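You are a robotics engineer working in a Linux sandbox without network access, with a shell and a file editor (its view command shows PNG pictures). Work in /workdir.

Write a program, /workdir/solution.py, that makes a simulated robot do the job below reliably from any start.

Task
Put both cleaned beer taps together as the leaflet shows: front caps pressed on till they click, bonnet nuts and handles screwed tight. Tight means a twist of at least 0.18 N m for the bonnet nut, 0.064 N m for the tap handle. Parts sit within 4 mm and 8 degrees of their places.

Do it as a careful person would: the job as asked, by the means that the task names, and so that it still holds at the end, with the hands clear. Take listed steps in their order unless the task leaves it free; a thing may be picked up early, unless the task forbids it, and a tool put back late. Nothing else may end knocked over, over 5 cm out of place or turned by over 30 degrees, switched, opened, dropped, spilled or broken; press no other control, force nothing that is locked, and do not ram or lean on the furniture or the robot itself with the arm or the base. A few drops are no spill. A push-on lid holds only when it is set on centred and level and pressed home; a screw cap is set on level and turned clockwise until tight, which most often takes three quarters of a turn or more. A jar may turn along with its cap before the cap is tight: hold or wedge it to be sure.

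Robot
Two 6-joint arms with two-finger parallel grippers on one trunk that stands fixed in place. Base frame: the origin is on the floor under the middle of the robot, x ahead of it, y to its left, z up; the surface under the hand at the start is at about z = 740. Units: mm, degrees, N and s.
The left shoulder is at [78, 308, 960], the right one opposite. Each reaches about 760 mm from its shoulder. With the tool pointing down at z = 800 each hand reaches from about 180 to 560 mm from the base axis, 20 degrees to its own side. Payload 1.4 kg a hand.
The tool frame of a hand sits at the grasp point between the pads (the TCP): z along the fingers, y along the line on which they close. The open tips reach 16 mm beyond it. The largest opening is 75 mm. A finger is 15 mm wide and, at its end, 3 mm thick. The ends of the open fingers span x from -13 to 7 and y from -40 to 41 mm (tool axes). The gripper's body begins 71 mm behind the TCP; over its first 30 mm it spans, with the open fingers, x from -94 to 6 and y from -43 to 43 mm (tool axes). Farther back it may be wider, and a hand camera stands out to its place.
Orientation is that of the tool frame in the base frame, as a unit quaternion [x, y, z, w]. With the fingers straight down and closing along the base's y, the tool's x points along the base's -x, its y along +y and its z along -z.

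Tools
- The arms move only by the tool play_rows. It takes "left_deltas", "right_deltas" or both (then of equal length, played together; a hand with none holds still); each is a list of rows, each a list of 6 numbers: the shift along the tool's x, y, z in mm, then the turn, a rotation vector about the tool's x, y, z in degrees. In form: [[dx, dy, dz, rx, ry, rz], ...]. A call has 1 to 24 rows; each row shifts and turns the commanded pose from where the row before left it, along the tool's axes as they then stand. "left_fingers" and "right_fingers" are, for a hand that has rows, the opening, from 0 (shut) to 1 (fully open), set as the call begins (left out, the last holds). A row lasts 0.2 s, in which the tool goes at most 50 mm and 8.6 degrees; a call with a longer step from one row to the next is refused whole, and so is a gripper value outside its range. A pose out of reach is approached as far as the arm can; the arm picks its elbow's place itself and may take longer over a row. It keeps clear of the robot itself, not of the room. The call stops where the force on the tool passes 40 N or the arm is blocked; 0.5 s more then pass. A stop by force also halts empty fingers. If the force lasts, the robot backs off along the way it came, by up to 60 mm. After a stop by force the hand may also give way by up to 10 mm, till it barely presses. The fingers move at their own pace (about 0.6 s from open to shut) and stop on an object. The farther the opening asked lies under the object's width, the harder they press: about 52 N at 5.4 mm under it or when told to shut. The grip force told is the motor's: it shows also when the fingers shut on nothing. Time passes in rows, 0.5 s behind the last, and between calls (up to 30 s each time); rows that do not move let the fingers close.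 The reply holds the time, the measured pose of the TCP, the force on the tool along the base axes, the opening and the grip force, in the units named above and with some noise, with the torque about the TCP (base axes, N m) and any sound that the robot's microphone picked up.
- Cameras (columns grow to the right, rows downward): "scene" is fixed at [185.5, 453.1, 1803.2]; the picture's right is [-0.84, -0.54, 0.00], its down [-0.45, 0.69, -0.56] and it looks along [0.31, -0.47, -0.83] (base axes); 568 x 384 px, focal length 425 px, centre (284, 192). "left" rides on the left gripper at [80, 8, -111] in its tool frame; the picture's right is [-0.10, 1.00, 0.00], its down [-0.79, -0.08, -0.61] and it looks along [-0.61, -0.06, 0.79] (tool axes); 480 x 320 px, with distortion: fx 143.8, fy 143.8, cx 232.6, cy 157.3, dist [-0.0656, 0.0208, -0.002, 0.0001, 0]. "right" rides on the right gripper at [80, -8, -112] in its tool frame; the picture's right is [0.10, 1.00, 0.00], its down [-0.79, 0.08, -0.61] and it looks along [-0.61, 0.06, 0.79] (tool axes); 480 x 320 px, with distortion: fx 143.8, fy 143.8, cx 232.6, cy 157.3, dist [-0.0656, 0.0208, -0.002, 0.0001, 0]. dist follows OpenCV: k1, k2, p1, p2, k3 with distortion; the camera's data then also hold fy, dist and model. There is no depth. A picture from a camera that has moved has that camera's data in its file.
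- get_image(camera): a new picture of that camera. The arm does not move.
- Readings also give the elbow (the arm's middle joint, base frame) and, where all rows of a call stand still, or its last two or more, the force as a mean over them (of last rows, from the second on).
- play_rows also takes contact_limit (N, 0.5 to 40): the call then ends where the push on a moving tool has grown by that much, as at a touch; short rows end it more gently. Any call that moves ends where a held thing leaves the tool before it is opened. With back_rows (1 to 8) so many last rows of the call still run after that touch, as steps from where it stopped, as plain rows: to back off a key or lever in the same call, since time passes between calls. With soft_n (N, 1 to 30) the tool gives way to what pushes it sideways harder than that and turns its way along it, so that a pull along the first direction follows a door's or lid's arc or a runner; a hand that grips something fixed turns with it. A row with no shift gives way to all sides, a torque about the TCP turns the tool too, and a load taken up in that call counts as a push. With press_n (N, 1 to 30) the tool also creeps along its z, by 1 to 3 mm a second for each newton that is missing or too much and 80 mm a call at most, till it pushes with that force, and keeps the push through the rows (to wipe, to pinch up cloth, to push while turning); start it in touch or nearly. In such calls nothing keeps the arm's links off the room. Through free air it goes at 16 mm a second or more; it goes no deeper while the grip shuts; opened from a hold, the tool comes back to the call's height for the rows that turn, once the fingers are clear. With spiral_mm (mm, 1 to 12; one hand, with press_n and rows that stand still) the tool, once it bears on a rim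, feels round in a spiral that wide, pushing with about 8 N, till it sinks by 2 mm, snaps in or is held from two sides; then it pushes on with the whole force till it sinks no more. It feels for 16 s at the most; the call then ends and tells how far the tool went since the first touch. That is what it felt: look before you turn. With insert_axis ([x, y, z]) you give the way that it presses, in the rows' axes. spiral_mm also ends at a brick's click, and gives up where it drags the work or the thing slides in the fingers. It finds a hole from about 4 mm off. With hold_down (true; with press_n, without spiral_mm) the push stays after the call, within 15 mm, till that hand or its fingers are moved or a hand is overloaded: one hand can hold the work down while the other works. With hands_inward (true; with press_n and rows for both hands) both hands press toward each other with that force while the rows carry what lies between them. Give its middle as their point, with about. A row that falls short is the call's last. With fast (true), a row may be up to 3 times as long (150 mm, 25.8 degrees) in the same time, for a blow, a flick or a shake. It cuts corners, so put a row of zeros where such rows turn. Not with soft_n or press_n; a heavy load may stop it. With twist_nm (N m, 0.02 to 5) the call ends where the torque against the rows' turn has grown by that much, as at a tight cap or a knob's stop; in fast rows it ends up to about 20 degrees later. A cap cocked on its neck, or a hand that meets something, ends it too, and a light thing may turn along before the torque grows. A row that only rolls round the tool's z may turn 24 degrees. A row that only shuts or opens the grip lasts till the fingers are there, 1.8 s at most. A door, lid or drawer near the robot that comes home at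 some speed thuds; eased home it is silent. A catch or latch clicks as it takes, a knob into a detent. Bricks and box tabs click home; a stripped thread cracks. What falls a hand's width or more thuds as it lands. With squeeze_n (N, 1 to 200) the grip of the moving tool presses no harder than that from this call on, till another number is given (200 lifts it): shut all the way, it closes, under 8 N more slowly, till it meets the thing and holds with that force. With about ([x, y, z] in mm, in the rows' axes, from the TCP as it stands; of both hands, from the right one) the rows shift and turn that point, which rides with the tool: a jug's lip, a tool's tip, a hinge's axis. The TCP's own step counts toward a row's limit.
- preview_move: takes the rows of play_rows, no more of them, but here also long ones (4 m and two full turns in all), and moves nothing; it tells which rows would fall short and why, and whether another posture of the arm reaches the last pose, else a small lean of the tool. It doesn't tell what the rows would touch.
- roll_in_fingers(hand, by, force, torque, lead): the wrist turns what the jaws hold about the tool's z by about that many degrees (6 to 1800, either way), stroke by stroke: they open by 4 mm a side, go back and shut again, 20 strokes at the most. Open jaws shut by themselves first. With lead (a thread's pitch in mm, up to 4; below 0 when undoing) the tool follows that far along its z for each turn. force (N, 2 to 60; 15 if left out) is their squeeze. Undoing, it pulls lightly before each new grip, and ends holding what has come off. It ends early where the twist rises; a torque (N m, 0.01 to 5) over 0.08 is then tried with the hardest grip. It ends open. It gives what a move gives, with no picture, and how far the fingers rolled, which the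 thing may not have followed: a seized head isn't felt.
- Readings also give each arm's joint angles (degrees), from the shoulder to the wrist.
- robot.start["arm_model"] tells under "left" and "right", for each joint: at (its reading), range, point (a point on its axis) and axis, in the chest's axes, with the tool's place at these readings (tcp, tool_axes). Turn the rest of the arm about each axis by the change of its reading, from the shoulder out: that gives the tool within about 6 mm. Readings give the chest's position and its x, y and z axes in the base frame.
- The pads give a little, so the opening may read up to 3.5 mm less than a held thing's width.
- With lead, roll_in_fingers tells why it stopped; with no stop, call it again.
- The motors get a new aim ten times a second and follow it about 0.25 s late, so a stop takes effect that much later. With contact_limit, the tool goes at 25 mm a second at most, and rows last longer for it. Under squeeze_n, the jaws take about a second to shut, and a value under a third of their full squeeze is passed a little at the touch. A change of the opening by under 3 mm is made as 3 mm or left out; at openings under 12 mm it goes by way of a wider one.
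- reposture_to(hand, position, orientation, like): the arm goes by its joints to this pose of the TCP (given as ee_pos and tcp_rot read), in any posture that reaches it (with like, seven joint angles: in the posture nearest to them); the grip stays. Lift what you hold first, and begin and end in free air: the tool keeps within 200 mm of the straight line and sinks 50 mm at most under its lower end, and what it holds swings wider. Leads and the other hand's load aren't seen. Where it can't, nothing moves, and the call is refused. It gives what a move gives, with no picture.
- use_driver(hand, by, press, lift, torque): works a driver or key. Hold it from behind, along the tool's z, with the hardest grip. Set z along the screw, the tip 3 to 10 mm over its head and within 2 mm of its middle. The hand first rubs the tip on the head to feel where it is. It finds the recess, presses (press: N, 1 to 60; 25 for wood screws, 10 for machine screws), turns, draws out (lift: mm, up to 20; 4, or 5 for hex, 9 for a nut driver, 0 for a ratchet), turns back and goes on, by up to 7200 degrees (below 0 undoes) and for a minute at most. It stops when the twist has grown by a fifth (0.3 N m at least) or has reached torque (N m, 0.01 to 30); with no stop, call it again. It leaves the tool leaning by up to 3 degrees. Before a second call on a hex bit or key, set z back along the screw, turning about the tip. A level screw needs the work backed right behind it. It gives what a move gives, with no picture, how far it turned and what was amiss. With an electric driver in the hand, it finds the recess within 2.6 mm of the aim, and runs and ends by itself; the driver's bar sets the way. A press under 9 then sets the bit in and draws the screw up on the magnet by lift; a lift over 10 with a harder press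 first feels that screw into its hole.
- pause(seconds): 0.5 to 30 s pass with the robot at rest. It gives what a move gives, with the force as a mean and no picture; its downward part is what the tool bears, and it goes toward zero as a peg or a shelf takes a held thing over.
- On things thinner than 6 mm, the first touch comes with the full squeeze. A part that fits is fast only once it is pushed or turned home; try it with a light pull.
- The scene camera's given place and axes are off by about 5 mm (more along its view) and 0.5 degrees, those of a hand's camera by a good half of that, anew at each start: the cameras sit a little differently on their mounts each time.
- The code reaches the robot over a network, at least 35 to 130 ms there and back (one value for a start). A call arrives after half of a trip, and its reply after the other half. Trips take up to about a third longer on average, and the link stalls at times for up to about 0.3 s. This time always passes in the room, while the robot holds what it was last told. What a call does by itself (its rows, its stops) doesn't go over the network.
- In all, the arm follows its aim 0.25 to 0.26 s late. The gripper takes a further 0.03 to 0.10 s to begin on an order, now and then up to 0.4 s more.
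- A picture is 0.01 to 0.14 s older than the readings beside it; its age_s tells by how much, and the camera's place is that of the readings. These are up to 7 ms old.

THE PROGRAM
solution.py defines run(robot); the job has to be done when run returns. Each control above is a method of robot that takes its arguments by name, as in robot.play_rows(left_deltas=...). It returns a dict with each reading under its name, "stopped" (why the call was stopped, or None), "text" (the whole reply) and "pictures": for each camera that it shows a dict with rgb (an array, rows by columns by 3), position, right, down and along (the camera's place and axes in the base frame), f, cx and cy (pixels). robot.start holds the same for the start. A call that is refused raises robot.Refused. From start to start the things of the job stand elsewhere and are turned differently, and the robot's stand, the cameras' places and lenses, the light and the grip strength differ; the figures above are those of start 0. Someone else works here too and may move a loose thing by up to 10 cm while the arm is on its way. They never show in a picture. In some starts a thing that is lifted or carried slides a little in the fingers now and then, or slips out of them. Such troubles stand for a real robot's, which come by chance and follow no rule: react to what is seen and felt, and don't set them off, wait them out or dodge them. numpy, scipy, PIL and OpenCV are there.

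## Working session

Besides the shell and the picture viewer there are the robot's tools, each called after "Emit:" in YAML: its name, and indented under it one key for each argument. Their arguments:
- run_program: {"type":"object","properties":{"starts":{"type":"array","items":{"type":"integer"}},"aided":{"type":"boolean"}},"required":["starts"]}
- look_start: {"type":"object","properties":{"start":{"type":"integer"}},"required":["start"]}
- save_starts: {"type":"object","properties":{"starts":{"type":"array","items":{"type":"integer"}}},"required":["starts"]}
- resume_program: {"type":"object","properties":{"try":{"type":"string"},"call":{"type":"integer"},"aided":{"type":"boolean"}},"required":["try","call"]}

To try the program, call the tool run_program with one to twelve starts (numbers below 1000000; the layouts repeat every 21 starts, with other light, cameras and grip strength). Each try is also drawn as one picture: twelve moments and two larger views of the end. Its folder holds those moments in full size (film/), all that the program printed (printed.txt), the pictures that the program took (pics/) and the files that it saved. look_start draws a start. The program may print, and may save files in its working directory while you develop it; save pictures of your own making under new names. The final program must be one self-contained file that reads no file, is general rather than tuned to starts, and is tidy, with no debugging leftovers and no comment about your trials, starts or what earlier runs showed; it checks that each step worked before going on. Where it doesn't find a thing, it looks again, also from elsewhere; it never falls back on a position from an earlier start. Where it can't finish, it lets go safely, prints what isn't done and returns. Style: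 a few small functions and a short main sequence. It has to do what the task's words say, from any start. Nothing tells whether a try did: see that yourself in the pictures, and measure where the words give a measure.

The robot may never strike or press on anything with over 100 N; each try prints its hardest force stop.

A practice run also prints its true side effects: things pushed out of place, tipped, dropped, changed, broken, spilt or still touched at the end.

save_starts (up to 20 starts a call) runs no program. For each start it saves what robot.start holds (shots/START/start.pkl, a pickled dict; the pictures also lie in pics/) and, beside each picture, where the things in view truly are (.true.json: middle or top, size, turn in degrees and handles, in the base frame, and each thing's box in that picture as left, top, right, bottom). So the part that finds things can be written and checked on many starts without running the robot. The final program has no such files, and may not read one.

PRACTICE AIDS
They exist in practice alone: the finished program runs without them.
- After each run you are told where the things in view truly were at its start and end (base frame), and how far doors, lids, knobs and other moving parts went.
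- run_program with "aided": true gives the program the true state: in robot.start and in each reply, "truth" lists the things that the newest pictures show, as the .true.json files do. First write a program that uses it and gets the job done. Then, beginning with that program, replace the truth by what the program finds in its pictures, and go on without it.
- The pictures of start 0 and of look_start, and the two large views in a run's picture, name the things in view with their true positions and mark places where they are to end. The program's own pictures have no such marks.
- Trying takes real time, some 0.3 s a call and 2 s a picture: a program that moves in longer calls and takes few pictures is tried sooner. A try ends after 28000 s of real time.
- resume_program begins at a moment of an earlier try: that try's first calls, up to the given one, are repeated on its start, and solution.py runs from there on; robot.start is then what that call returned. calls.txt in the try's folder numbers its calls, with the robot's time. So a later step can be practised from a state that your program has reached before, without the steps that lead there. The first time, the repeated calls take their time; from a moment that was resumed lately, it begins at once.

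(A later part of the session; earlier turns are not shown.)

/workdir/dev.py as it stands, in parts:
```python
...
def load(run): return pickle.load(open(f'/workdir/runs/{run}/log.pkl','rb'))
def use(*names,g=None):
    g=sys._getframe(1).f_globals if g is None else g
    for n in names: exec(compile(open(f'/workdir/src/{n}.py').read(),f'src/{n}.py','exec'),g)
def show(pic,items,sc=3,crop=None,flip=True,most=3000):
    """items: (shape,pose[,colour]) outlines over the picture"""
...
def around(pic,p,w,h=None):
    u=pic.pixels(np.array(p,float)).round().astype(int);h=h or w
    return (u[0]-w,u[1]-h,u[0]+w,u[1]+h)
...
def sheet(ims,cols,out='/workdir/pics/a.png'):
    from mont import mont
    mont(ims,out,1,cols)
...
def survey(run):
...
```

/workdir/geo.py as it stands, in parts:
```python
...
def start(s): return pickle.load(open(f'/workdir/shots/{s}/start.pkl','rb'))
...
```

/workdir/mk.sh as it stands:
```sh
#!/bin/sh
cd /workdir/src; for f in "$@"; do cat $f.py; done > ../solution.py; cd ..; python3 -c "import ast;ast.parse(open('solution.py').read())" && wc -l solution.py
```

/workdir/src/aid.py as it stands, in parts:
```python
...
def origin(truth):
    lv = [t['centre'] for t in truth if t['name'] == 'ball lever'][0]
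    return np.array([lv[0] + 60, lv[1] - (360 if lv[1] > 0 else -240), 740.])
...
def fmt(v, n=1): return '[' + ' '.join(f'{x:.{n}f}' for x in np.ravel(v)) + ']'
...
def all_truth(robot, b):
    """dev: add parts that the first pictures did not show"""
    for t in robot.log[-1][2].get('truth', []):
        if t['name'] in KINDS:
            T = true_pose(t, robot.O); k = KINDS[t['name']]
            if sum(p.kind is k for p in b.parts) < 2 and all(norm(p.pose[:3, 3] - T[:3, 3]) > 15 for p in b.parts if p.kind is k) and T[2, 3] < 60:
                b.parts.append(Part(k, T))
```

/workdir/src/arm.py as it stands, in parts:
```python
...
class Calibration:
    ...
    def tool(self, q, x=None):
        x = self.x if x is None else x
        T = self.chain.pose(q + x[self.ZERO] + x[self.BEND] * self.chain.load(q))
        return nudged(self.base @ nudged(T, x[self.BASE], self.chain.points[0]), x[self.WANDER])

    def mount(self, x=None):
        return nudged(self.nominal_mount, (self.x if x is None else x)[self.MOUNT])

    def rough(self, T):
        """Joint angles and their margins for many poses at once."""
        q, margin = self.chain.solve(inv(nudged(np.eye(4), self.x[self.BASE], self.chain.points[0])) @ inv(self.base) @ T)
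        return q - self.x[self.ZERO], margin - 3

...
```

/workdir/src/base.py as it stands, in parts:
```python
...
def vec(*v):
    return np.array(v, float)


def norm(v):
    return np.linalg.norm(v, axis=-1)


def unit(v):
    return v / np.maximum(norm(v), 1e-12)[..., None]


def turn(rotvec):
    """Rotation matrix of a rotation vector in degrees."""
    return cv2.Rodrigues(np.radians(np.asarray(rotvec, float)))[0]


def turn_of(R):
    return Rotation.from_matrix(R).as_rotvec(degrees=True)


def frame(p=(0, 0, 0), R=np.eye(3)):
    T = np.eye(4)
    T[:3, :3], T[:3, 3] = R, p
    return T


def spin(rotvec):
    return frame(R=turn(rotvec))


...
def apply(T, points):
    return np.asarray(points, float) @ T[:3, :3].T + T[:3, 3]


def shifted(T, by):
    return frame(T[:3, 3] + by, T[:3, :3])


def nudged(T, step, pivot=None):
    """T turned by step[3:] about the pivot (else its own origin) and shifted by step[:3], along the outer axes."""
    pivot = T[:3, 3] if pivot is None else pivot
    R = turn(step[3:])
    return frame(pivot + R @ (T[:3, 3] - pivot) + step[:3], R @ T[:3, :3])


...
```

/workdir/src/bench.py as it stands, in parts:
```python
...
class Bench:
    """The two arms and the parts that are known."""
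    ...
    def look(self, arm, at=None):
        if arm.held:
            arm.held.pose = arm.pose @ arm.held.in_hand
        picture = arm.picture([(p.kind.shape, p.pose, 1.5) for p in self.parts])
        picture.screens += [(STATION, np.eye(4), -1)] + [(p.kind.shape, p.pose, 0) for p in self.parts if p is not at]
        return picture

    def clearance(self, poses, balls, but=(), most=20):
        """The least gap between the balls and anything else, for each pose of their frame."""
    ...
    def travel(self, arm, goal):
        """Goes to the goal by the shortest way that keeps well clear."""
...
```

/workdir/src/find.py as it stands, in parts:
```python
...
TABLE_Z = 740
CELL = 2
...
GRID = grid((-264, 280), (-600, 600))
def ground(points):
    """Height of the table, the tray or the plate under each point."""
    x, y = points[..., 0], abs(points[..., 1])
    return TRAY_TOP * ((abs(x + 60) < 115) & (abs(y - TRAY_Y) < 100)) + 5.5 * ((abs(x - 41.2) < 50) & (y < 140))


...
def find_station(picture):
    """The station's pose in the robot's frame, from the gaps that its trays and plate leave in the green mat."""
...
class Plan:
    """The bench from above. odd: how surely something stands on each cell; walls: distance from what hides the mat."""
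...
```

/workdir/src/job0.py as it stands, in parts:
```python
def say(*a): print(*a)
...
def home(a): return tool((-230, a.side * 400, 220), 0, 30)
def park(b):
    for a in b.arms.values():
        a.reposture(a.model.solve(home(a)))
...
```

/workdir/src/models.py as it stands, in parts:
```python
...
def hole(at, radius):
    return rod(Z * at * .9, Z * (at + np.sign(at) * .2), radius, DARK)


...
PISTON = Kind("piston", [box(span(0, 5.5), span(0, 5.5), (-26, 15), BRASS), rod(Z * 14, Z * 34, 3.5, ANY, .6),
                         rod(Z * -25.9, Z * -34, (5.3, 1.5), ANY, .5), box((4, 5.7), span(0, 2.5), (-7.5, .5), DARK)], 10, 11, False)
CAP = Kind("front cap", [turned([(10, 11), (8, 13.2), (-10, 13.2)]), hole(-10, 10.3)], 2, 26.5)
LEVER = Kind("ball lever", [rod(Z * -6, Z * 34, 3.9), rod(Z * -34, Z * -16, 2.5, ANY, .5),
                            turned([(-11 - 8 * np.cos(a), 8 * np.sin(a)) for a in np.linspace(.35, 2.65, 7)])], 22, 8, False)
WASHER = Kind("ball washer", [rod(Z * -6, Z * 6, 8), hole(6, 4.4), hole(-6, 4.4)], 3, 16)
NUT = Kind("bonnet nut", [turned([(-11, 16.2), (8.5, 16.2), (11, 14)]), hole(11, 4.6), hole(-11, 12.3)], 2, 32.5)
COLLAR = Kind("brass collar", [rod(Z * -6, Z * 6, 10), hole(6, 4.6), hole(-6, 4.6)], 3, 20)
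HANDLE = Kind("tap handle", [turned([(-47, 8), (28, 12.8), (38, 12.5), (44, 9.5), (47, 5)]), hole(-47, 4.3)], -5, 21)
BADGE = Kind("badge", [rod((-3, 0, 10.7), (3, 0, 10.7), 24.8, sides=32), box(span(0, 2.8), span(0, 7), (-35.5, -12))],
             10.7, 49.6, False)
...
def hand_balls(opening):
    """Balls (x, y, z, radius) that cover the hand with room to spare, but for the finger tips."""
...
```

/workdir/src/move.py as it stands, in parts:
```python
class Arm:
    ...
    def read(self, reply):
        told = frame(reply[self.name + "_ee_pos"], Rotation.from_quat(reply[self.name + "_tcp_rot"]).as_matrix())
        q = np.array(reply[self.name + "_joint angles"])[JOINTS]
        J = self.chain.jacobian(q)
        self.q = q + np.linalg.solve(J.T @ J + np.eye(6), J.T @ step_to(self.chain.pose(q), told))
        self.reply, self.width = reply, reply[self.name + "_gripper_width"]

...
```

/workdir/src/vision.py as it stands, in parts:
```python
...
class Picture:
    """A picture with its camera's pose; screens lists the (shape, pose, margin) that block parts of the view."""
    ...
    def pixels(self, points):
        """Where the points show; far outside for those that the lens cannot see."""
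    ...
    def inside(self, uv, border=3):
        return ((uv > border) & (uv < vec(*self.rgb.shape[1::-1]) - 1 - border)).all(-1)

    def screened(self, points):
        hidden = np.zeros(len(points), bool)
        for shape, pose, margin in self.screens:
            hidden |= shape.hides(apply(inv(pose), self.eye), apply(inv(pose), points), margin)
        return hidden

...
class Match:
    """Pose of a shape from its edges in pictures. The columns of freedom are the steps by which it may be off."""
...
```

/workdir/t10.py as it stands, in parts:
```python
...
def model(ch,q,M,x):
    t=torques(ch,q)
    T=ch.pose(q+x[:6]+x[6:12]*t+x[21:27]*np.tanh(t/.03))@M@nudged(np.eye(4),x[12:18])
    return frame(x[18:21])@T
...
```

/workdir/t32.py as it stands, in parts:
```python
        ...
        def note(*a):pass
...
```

View /workdir/pics/a.png

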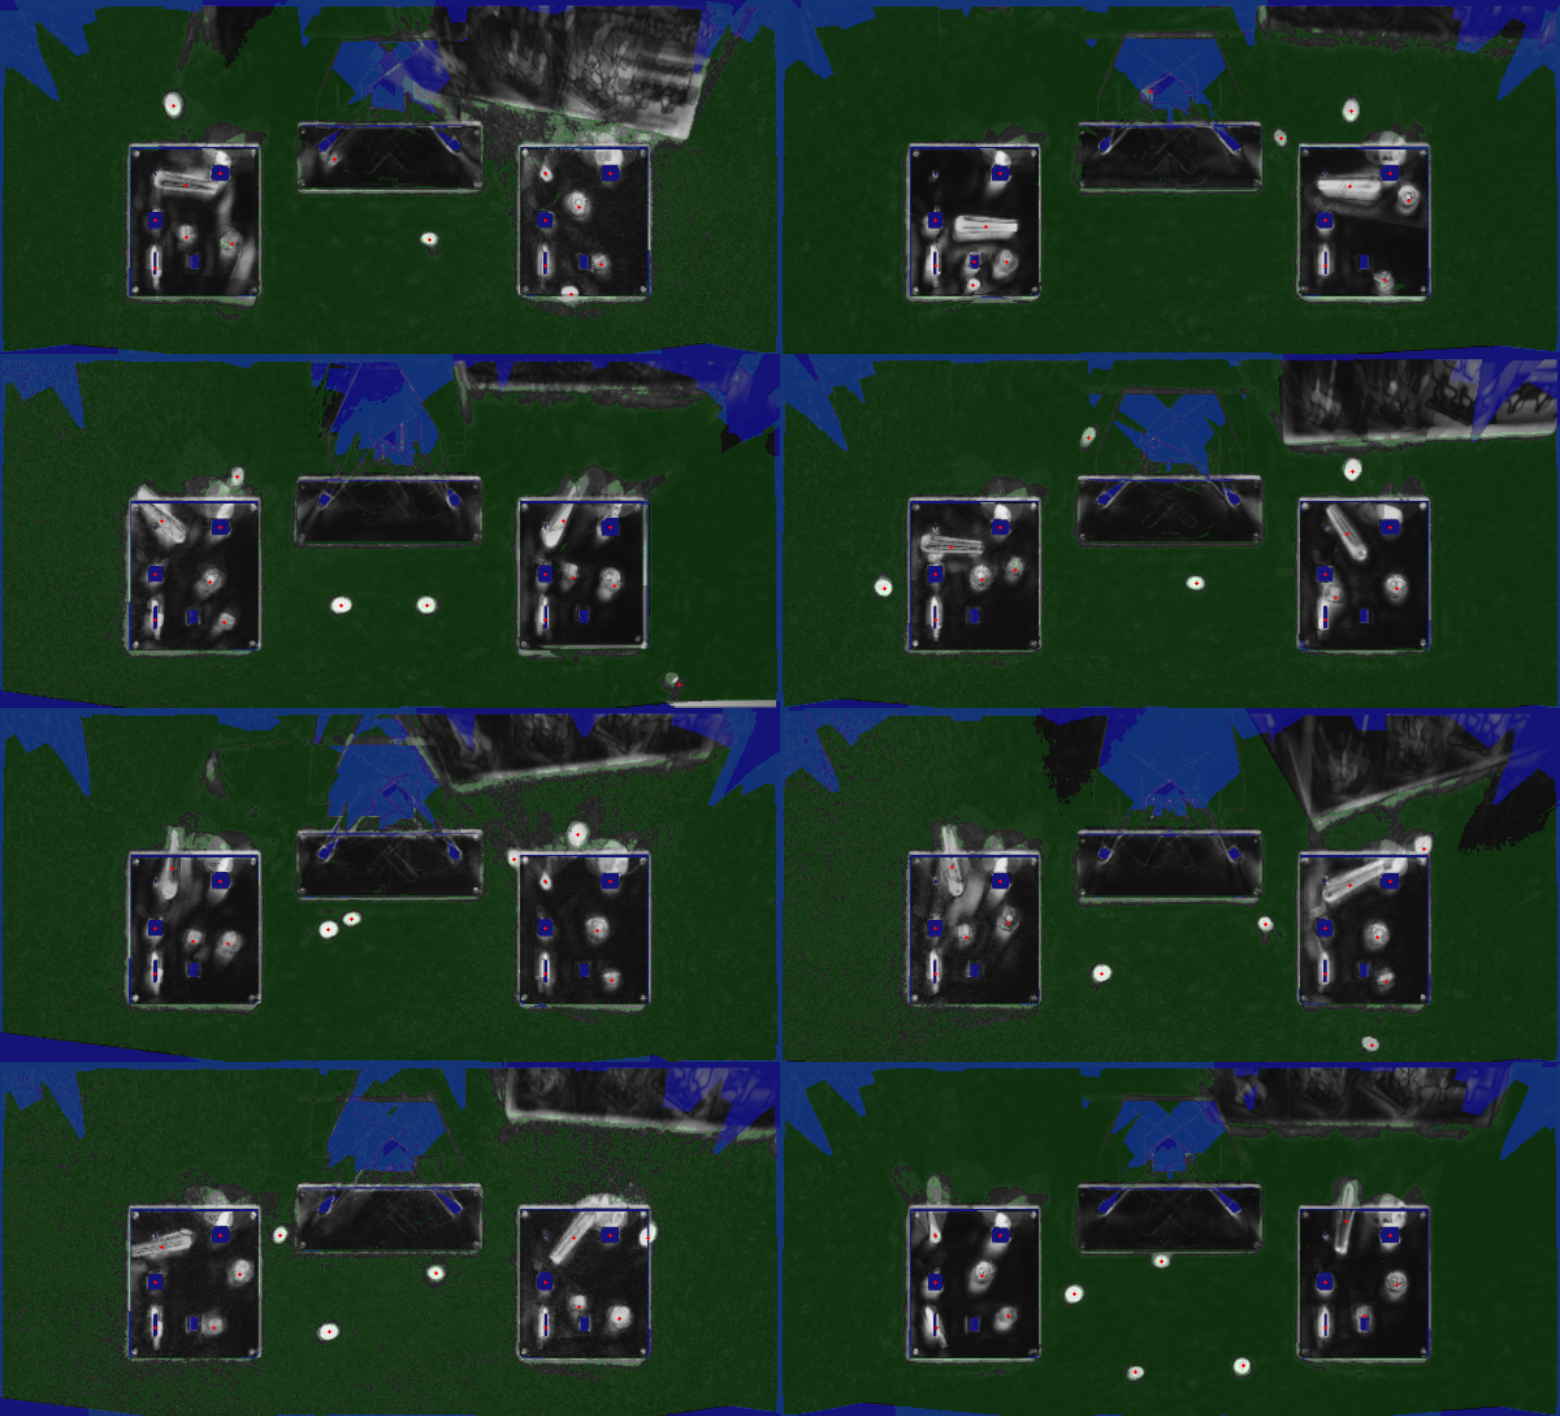

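```bash
cd /workdir; export OMP_NUM_THREADS=1 OPENBLAS_NUM_THREADS=1
python3 - <<'EOF'
s=open('src/models.py').read()
s=s.replace("hole(-47, 4.3)], -5, 21)","hole(-47, 4.3)], -20, 20)")
open('src/models.py','w').write(s)
EOF
cat >> src/find.py <<'EOF'

    def places(self, kind, tilt):
        """Poses at which a part that rests with this tilt would fill a blob."""
        yaws = np.arange(0, 360, 15) if tilt % 180 else np.zeros(1)
        rests, scores = [spin(Z * yaw) @ spin(-Y * tilt) for yaw in yaws], []
        for rest in rests:
            inner = np.zeros((2 * int(kind.half / CELL) + 17,) * 2, np.float32)
            for solid in kind.shape.solids:
                cells = apply(rest, solid.corners)[:, 1::-1] / CELL + len(inner) // 2
                cv2.fillConvexPoly(inner, cv2.convexHull(np.int32(cells * 16)), 1, shift=4)
            outer = cv2.dilate(inner, cv2.getStructuringElement(cv2.MORPH_ELLIPSE, (9, 9))) - inner
            scores.append(cv2.filter2D(self.odd, -1, inner / inner.sum() - outer / outer.sum()))
        scores = np.float32(scores)
        best = scores.max(0)
        peaks = np.argwhere((best == cv2.dilate(best, np.ones((9, 9)))) & (best > .12))
        for i, j in sorted(peaks, key=lambda p: -best[tuple(p)])[:12]:
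            rest = rests[scores[:, i, j].argmax()]
            yield shifted(rest, GRID[i, j] + Z * (ground(GRID[i, j]) - apply(rest, kind.corners)[:, 2].min())), best[i, j]


def best_views(pictures, point, n=5):
    seeing = [p for p in pictures if p.inside(p.pixels(point), 8) and not p.screened(point[None])[0]]
    return sorted(seeing, key=lambda p: norm(p.eye - point))[:n]
EOF
cat > t41.py <<'EOF'
from dev import *
use('base','vision','models','arm','move','bench','aid','find')
out=[]
for run in sys.argv[2:]:
    P,T=survey(run);t=time.time()
    M=Plan(P);t1=time.time()
    for kind,tilts in ((WASHER,(0,90)),(COLLAR,(0,90)),(NUT,(0,180)),(CAP,(0,90,180)),(HANDLE,(86.5,))):
        for tilt in tilts:
            for pose,sc in M.places(kind,tilt):
                V=best_views(P,pose[:3,3])
                if not V: continue
                for flip in ((0,180) if tilt%180 and kind in(CAP,HANDLE) else (0,)):
                    m=Match(V,kind.shape,nudged(pose,vec(0,0,0,0,0,flip)),np.diag([2.5,2.5,1,2,2,10 if tilt%180 else .01]),most=400)
                    k,Tt=min(T,key=lambda kt:norm(kt[1][:3,3]-m.pose[:3,3]))
                    d=norm(Tt[:3,3]-m.pose[:3,3]);ang=np.degrees(np.arccos(np.clip(Tt[:3,2]@m.pose[:3,2],-1,1)))
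                    if kind in(WASHER,COLLAR): ang=min(ang,180-ang)
                    out.append(dict(run=run,kind=kind.name,tilt=tilt,sc=sc,sup=m.support,score=m.score,seen=m.seen,nv=len(V),pose=m.pose,true=k.name,d=d,ang=ang,tp=Tt))
    print(run,t1-t,time.time()-t1)
pickle.dump(out,open(sys.argv[1],'wb'))
EOF
python3 t41.py h1.pkl 027_start{45,46,49,50,51} & python3 t41.py h2.pkl 027_start{53,54,57,58,61}; wait
cat > t42.py <<'EOF'
from dev import *
use('base','vision','models','arm','move','bench','aid','find')
H=pickle.load(open('h1.pkl','rb'))+pickle.load(open('h2.pkl','rb'))
for run in sorted({h['run'] for h in H}):
    P,T=survey(run);R=[h for h in H if h['run']==run];print(run)
    f=lambda h:f"{h['kind'].split()[1]}{h['tilt']:.0f} {h['sc']:.2f}/{h['sup']:.2f}/{h['score']:.0f}"
    for k,Tt in T:
        if k in(PISTON,LEVER,BADGE) or Tt[2,3]>40: continue
        N=[h for h in R if norm(h['tp'][:3,3]-Tt[:3,3])<1 and h['d']<12]
        good=[h for h in N if h['kind']==k.name and h['d']<4 and h['ang']<25];bad=[h for h in N if not any(h is g for g in good)]
        g=max(good,key=lambda h:h['score']) if good else None;bb=max(bad,key=lambda h:h['score']) if bad else None
        if not g or bb and bb['score']>g['score']*.8: print('  ',k.name,fmt(Tt[:3,3],0),g and f(g)+f" d{g['d']:.1f} a{g['ang']:.0f} v{g['nv']}",'|',bb and f(bb))
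    print('   false',[f(h)+fmt(h['pose'][:2,3],0) for h in sorted([h for h in R if h['d']>20],key=lambda h:-h['score'])[:3]])
EOF
python3 t42.py
```

```text
027_start53 2.6273159980773926 6.704580783843994
027_start54 2.504349946975708 6.105634927749634
027_start57 2.5092227458953857 6.41541600227356
027_start58 2.4607322216033936 6.991511821746826
027_start61 2.478631019592285 6.545736074447632
027_start45 2.540644884109497 6.571469068527222
027_start46 2.5048015117645264 6.653469800949097
027_start49 2.418858528137207 6.62979793548584
027_start50 2.4708211421966553 6.668874979019165
027_start51 2.529226541519165 6.679286956787109
027_start45
   ball washer [34 85 12] None | None
   front cap [-85 312 23] None | cap0 0.32/0.36/58
   bonnet nut [-95 243 21] None | None
   tap handle [-6 315 21] None | None
   front cap [-128 -326 23] None | cap0 0.28/0.32/50
   false ['washer0 0.40/0.41/65[11 -241]', 'washer90 0.40/0.41/55[9 -241]', 'collar90 0.40/0.34/53[9 -241]']
027_start46
   brass collar [139 28 6] None | None
   front cap [-123 300 28] None | None
   tap handle [-69 283 21] None | handle86 0.34/0.66/125
   front cap [-152 -332 20] cap180 0.26/0.50/87 d0.8 a0 v3 | cap0 0.26/0.49/79
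   tap handle [-7 -277 21] None | handle86 0.36/0.57/102
   false ['washer90 0.36/0.44/66[-69 241]', 'cap90 0.31/0.32/57[-69 318]', 'collar90 0.34/0.36/57[-67 323]']
027_start49
   ball washer [-230 -445 6] None | None
   front cap [-133 254 24] cap90 0.29/0.39/60 d1.7 a2 v4 | cap90 0.29/0.45/72
   tap handle [23 350 21] None | None
   front cap [-66 -282 23] None | collar90 0.32/0.35/53
   bonnet nut [-77 -346 21] None | nut0 0.30/0.38/63
   ball washer [90 234 6] washer0 0.36/0.55/72 d0.6 a2 v5 | collar0 0.38/0.39/59
   false ['handle86 0.31/0.45/76[2 -256]', 'handle86 0.31/0.30/52[1 -253]', 'cap180 0.38/0.31/48[-10 -251]']
027_start50
   ball washer [151 125 6] washer0 0.35/0.53/46 d0.2 a1 v4 | collar0 0.36/0.41/43
   brass collar [-81 439 6] collar0 0.57/0.55/80 d0.6 a2 v4 | washer0 0.39/0.53/64
   front cap [-54 239 23] None | cap180 0.26/0.30/44
   tap handle [-18 336 21] None | None
   front cap [-95 -256 23] None | nut180 0.23/0.24/37
   tap handle [2 -274 21] None | handle86 0.33/0.71/136
   false ['handle86 0.24/0.40/73[165 -536]', 'handle86 0.24/0.40/65[165 -533]', 'cap90 0.33/0.33/58[-23 -290]']
027_start51
   front cap [-79 303 23] None | cap0 0.29/0.31/48
   tap handle [32 334 21] None | None
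   front cap [-139 -341 23] None | cap0 0.31/0.33/49
   false ['cap90 0.30/0.39/67[2 337]', 'cap90 0.30/0.37/63[2 338]', 'cap180 0.31/0.30/51[-1 338]']
027_start53
   brass collar [-106 81 6] collar0 0.57/0.46/79 d0.8 a2 v5 | washer0 0.42/0.44/73
   front cap [-127 247 23] None | cap0 0.26/0.33/53
   bonnet nut [-54 259 21] None | None
   front cap [-127 -324 23] None | cap0 0.25/0.33/51
   tap handle [-5 -222 21] handle86 0.31/0.42/71 d1.1 a9 v5 | handle86 0.31/0.67/132
   ball washer [10 421 6] washer0 0.47/0.58/76 d1.4 a1 v5 | collar0 0.55/0.43/62
   false ['handle86 0.20/0.47/84[222 -309]', 'handle86 0.20/0.42/79[217 -212]', 'handle86 0.20/0.39/71[217 -221]']
027_start54
   brass collar [-226 -132 6] collar0 0.41/0.53/44 d0.9 a1 v2 | washer0 0.33/0.53/37
   front cap [-118 269 23] None | collar0 0.32/0.32/48
   tap handle [-3 369 21] None | handle86 0.19/0.52/92
   front cap [-21 -289 23] None | cap0 0.26/0.38/61
   false ['handle86 0.17/0.42/78[158 -174]', 'handle86 0.17/0.40/70[156 -164]', 'cap90 0.35/0.28/49[12 -241]']
027_start57
   brass collar [63 -391 11] None | collar90 0.37/0.22/34
   front cap [-73 313 23] None | cap0 0.28/0.38/57
   bonnet nut [-51 248 21] None | None
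   front cap [-142 -333 23] cap90 0.27/0.43/47 d0.4 a3 v3 | cap180 0.27/0.38/54
   tap handle [7 -278 21] None | handle86 0.25/0.67/129
   false ['handle86 0.31/0.30/52[31 -322]', 'collar90 0.30/0.42/49[-110 360]', 'handle86 0.31/0.29/45[30 -315]']
027_start58
   brass collar [-136 93 6] collar0 0.57/0.57/101 d0.8 a1 v5 | washer0 0.41/0.49/83
   front cap [-130 270 23] None | cap0 0.25/0.33/50
   tap handle [-5 350 21] None | handle86 0.27/0.56/103
   tap handle [9 -283 21] None | handle86 0.32/0.62/114
   false ['washer90 0.35/0.48/81[-23 -257]', 'handle86 0.22/0.45/81[26 -296]', 'handle86 0.22/0.39/67[26 -296]']
027_start61
   front cap [-112 249 23] None | cap90 0.27/0.30/46
   front cap [-112 -299 28] None | None
   bonnet nut [-63 -349 21] nut0 0.27/0.55/96 d0.2 a0 v5 | nut180 0.27/0.47/79
   tap handle [34 -271 21] None | None
   false ['washer90 0.37/0.48/78[-6 -264]', 'collar90 0.34/0.37/58[-6 -266]', 'cap90 0.32/0.30/51[12 359]']
```

```bash
cd /workdir; export OMP_NUM_THREADS=1 OPENBLAS_NUM_THREADS=1
cat > t43.py <<'EOF'
from dev import *
use('base','vision','models','arm','move','bench','aid','find')
ims=[];kind=globals()[sys.argv[1]];w=int(sys.argv[2])
for run in sys.argv[3:]:
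    P,T=survey(run)
    for k,Tt in T:
        if k is not kind or Tt[2,3]>40: continue
        V=best_views(P,Tt[:3,3],3)
        for i,p in enumerate((V*3)[:3]):
            for o in ([],[(k.shape,Tt)]): ims.append(show(p,o,64/w,around(p,Tt[:3,3],w),most=100))
sheet(ims,12)
EOF
python3 t43.py CAP 20 027_start{45,46,49,50,51,53,54,57,58,61}
```

```text
(no output)
```

View /workdir/pics/a.png

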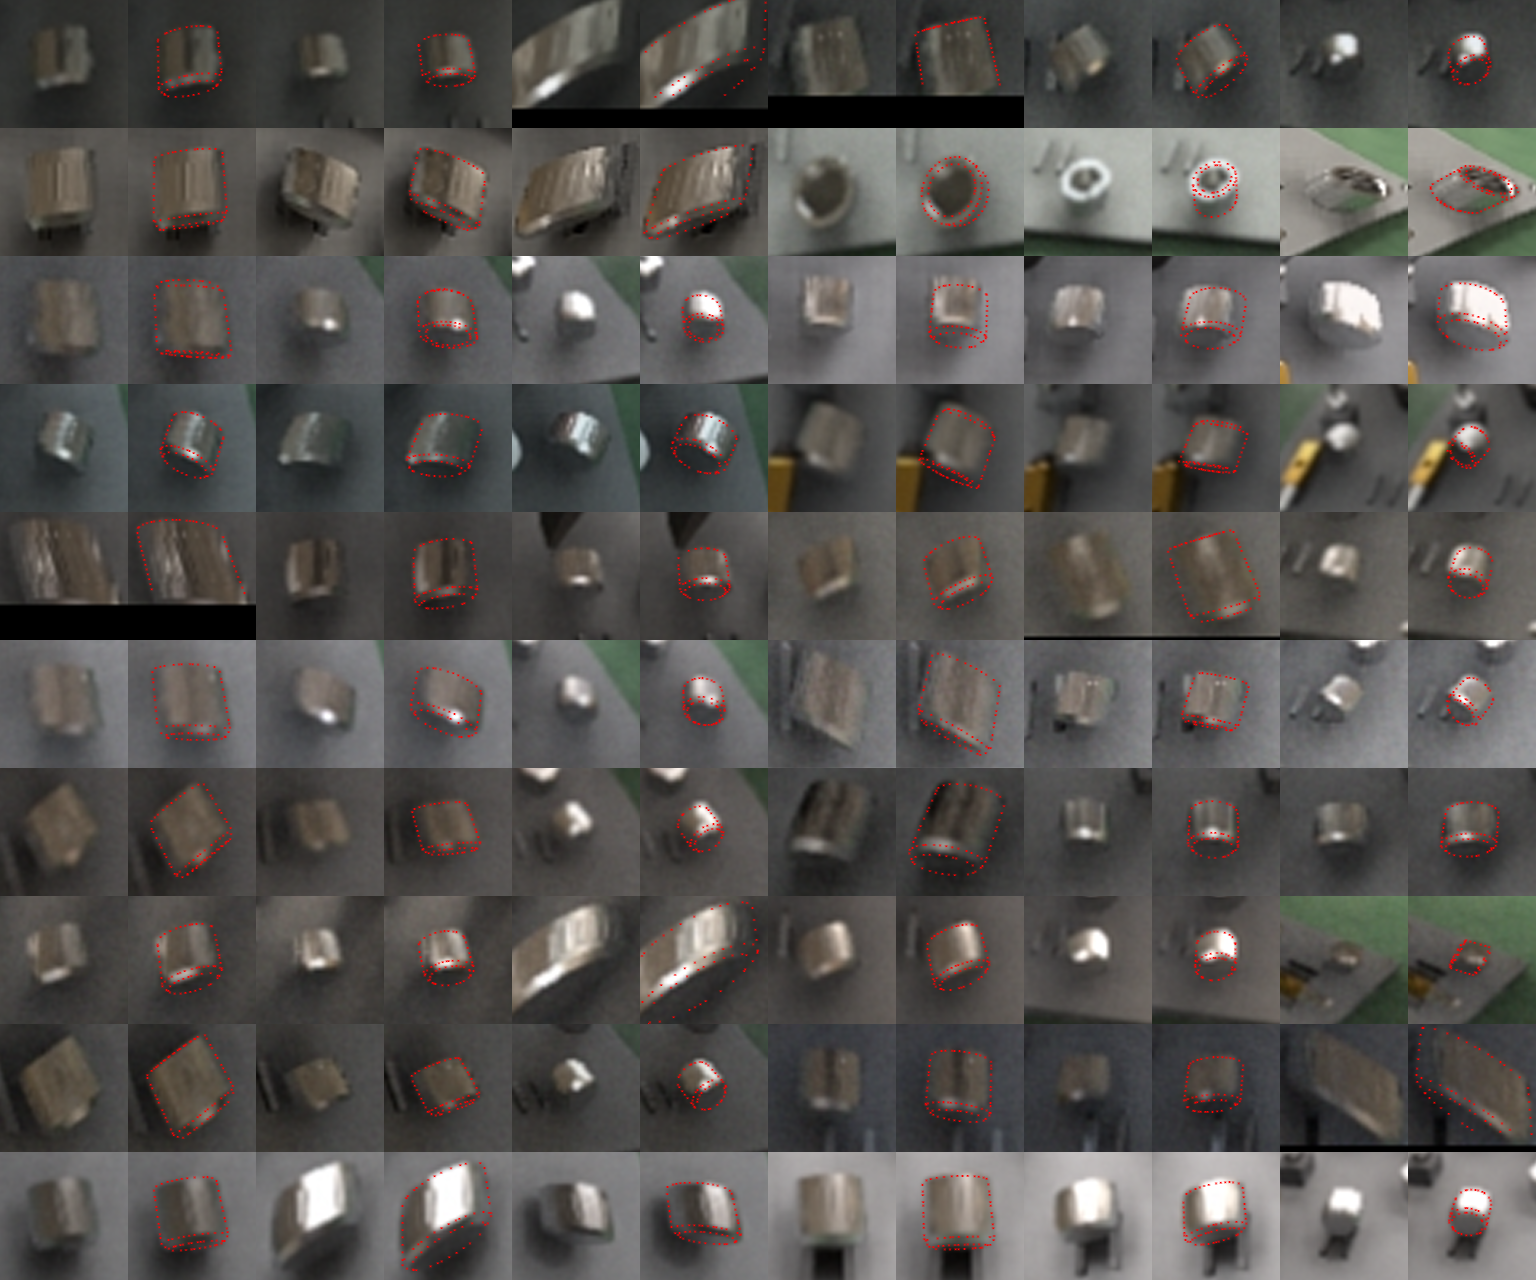

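```bash
cd /workdir; export OMP_NUM_THREADS=1 OPENBLAS_NUM_THREADS=1
cat > src/e12.py <<'EOF'
VIEWS = np.array([(yaw, pitch) for yaw in range(-90, 91, 10) for pitch in range(-10, 71, 10)])
def glance(b, a, point, distance, yaw, pitch, slant=.14):
    poses = np.array([tool((0, 0, 0), *v) for v in VIEWS])
    poses[:, :3, 3] = point - poses[:, :3, :3] @ (a.model.mount()[:3, 3] + distance * unit(vec(-slant, 0, 1)))
    margin = a.model.rough(poses)[1]
    heading = np.degrees(np.arctan2(*(point - apply(a.model.base, a.chain.points[0]))[1::-1]))
    cost = norm((VIEWS - (heading + yaw, pitch)) * (.6, 1)) + 60 / margin.clip(1)
    cost[(margin < 2) | (b.clearance(poses, hand_balls(round(a.width))) < 12)] = np.inf
    for i in np.argsort(cost)[:3]:
        if cost[i] < np.inf:
            try: b.travel(a, poses[i]); return VIEWS[i] - (heading, 0)
            except Trouble as t: pass
def main(robot):
    O = origin(robot.start['truth']); S = find_station(Picture(robot.start['pictures']['scene'])).pose
    robot.O = O; robot.note('O', O)
    b = Bench(robot, frame((*S[:2, 3], TABLE_Z), turn(Z * turn_of(S[:3, :3])[2])))
    park(b); out = []
    for side, a in b.arms.items():
        b.look(a, None, 'home'); out.append(f'{a.model.match.support:.2f}'); b.look(a, None, 'home2'); out.append(f'{a.model.match.support:.2f}')
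        for x, y, d, yaw, pitch in ((-170, 420, 260, 0, 10), (40, 420, 260, 0, 20), (-70, 300, 210, 0, 20), (60, 200, 260, 0, 20), (110, 20, 270, 0, 55), (-150, 110, 260, 0, 10)):
            if glance(b, a, vec(x, side * y, 0), d, side * yaw, pitch) is None: say('no view', side, x, y)
            else: b.look(a, None, 'survey')
        b.travel(a, home(a))
    robot.get_image(camera='scene'); all_truth(robot, b)
    for side, a in b.arms.items():
        for P in sorted([p for p in b.parts if p.kind not in (PISTON, LEVER, BADGE) and p.pose[2, 3] < 40 and p.pose[1, 3] * side > 0], key=lambda p: -abs(p.pose[1, 3])):
            for yaw, pitch, slant in ((-35, 45, .27), (0, 20, 0), (35, 45, .27)):
                if glance(b, a, P.pose[:3, 3], 130, yaw, pitch, slant) is None: say('no view', P.kind.name, fmt(P.pose[:3, 3], 0), yaw)
                else: robot.note('target', P.kind.name, P.pose); b.look(a, P, 'near')
        b.travel(a, home(a))
    say(*out, len(b.parts))
EOF
./mk.sh base vision models arm move bench find rec aid job0 e12
```

```text
1032 solution.py
```

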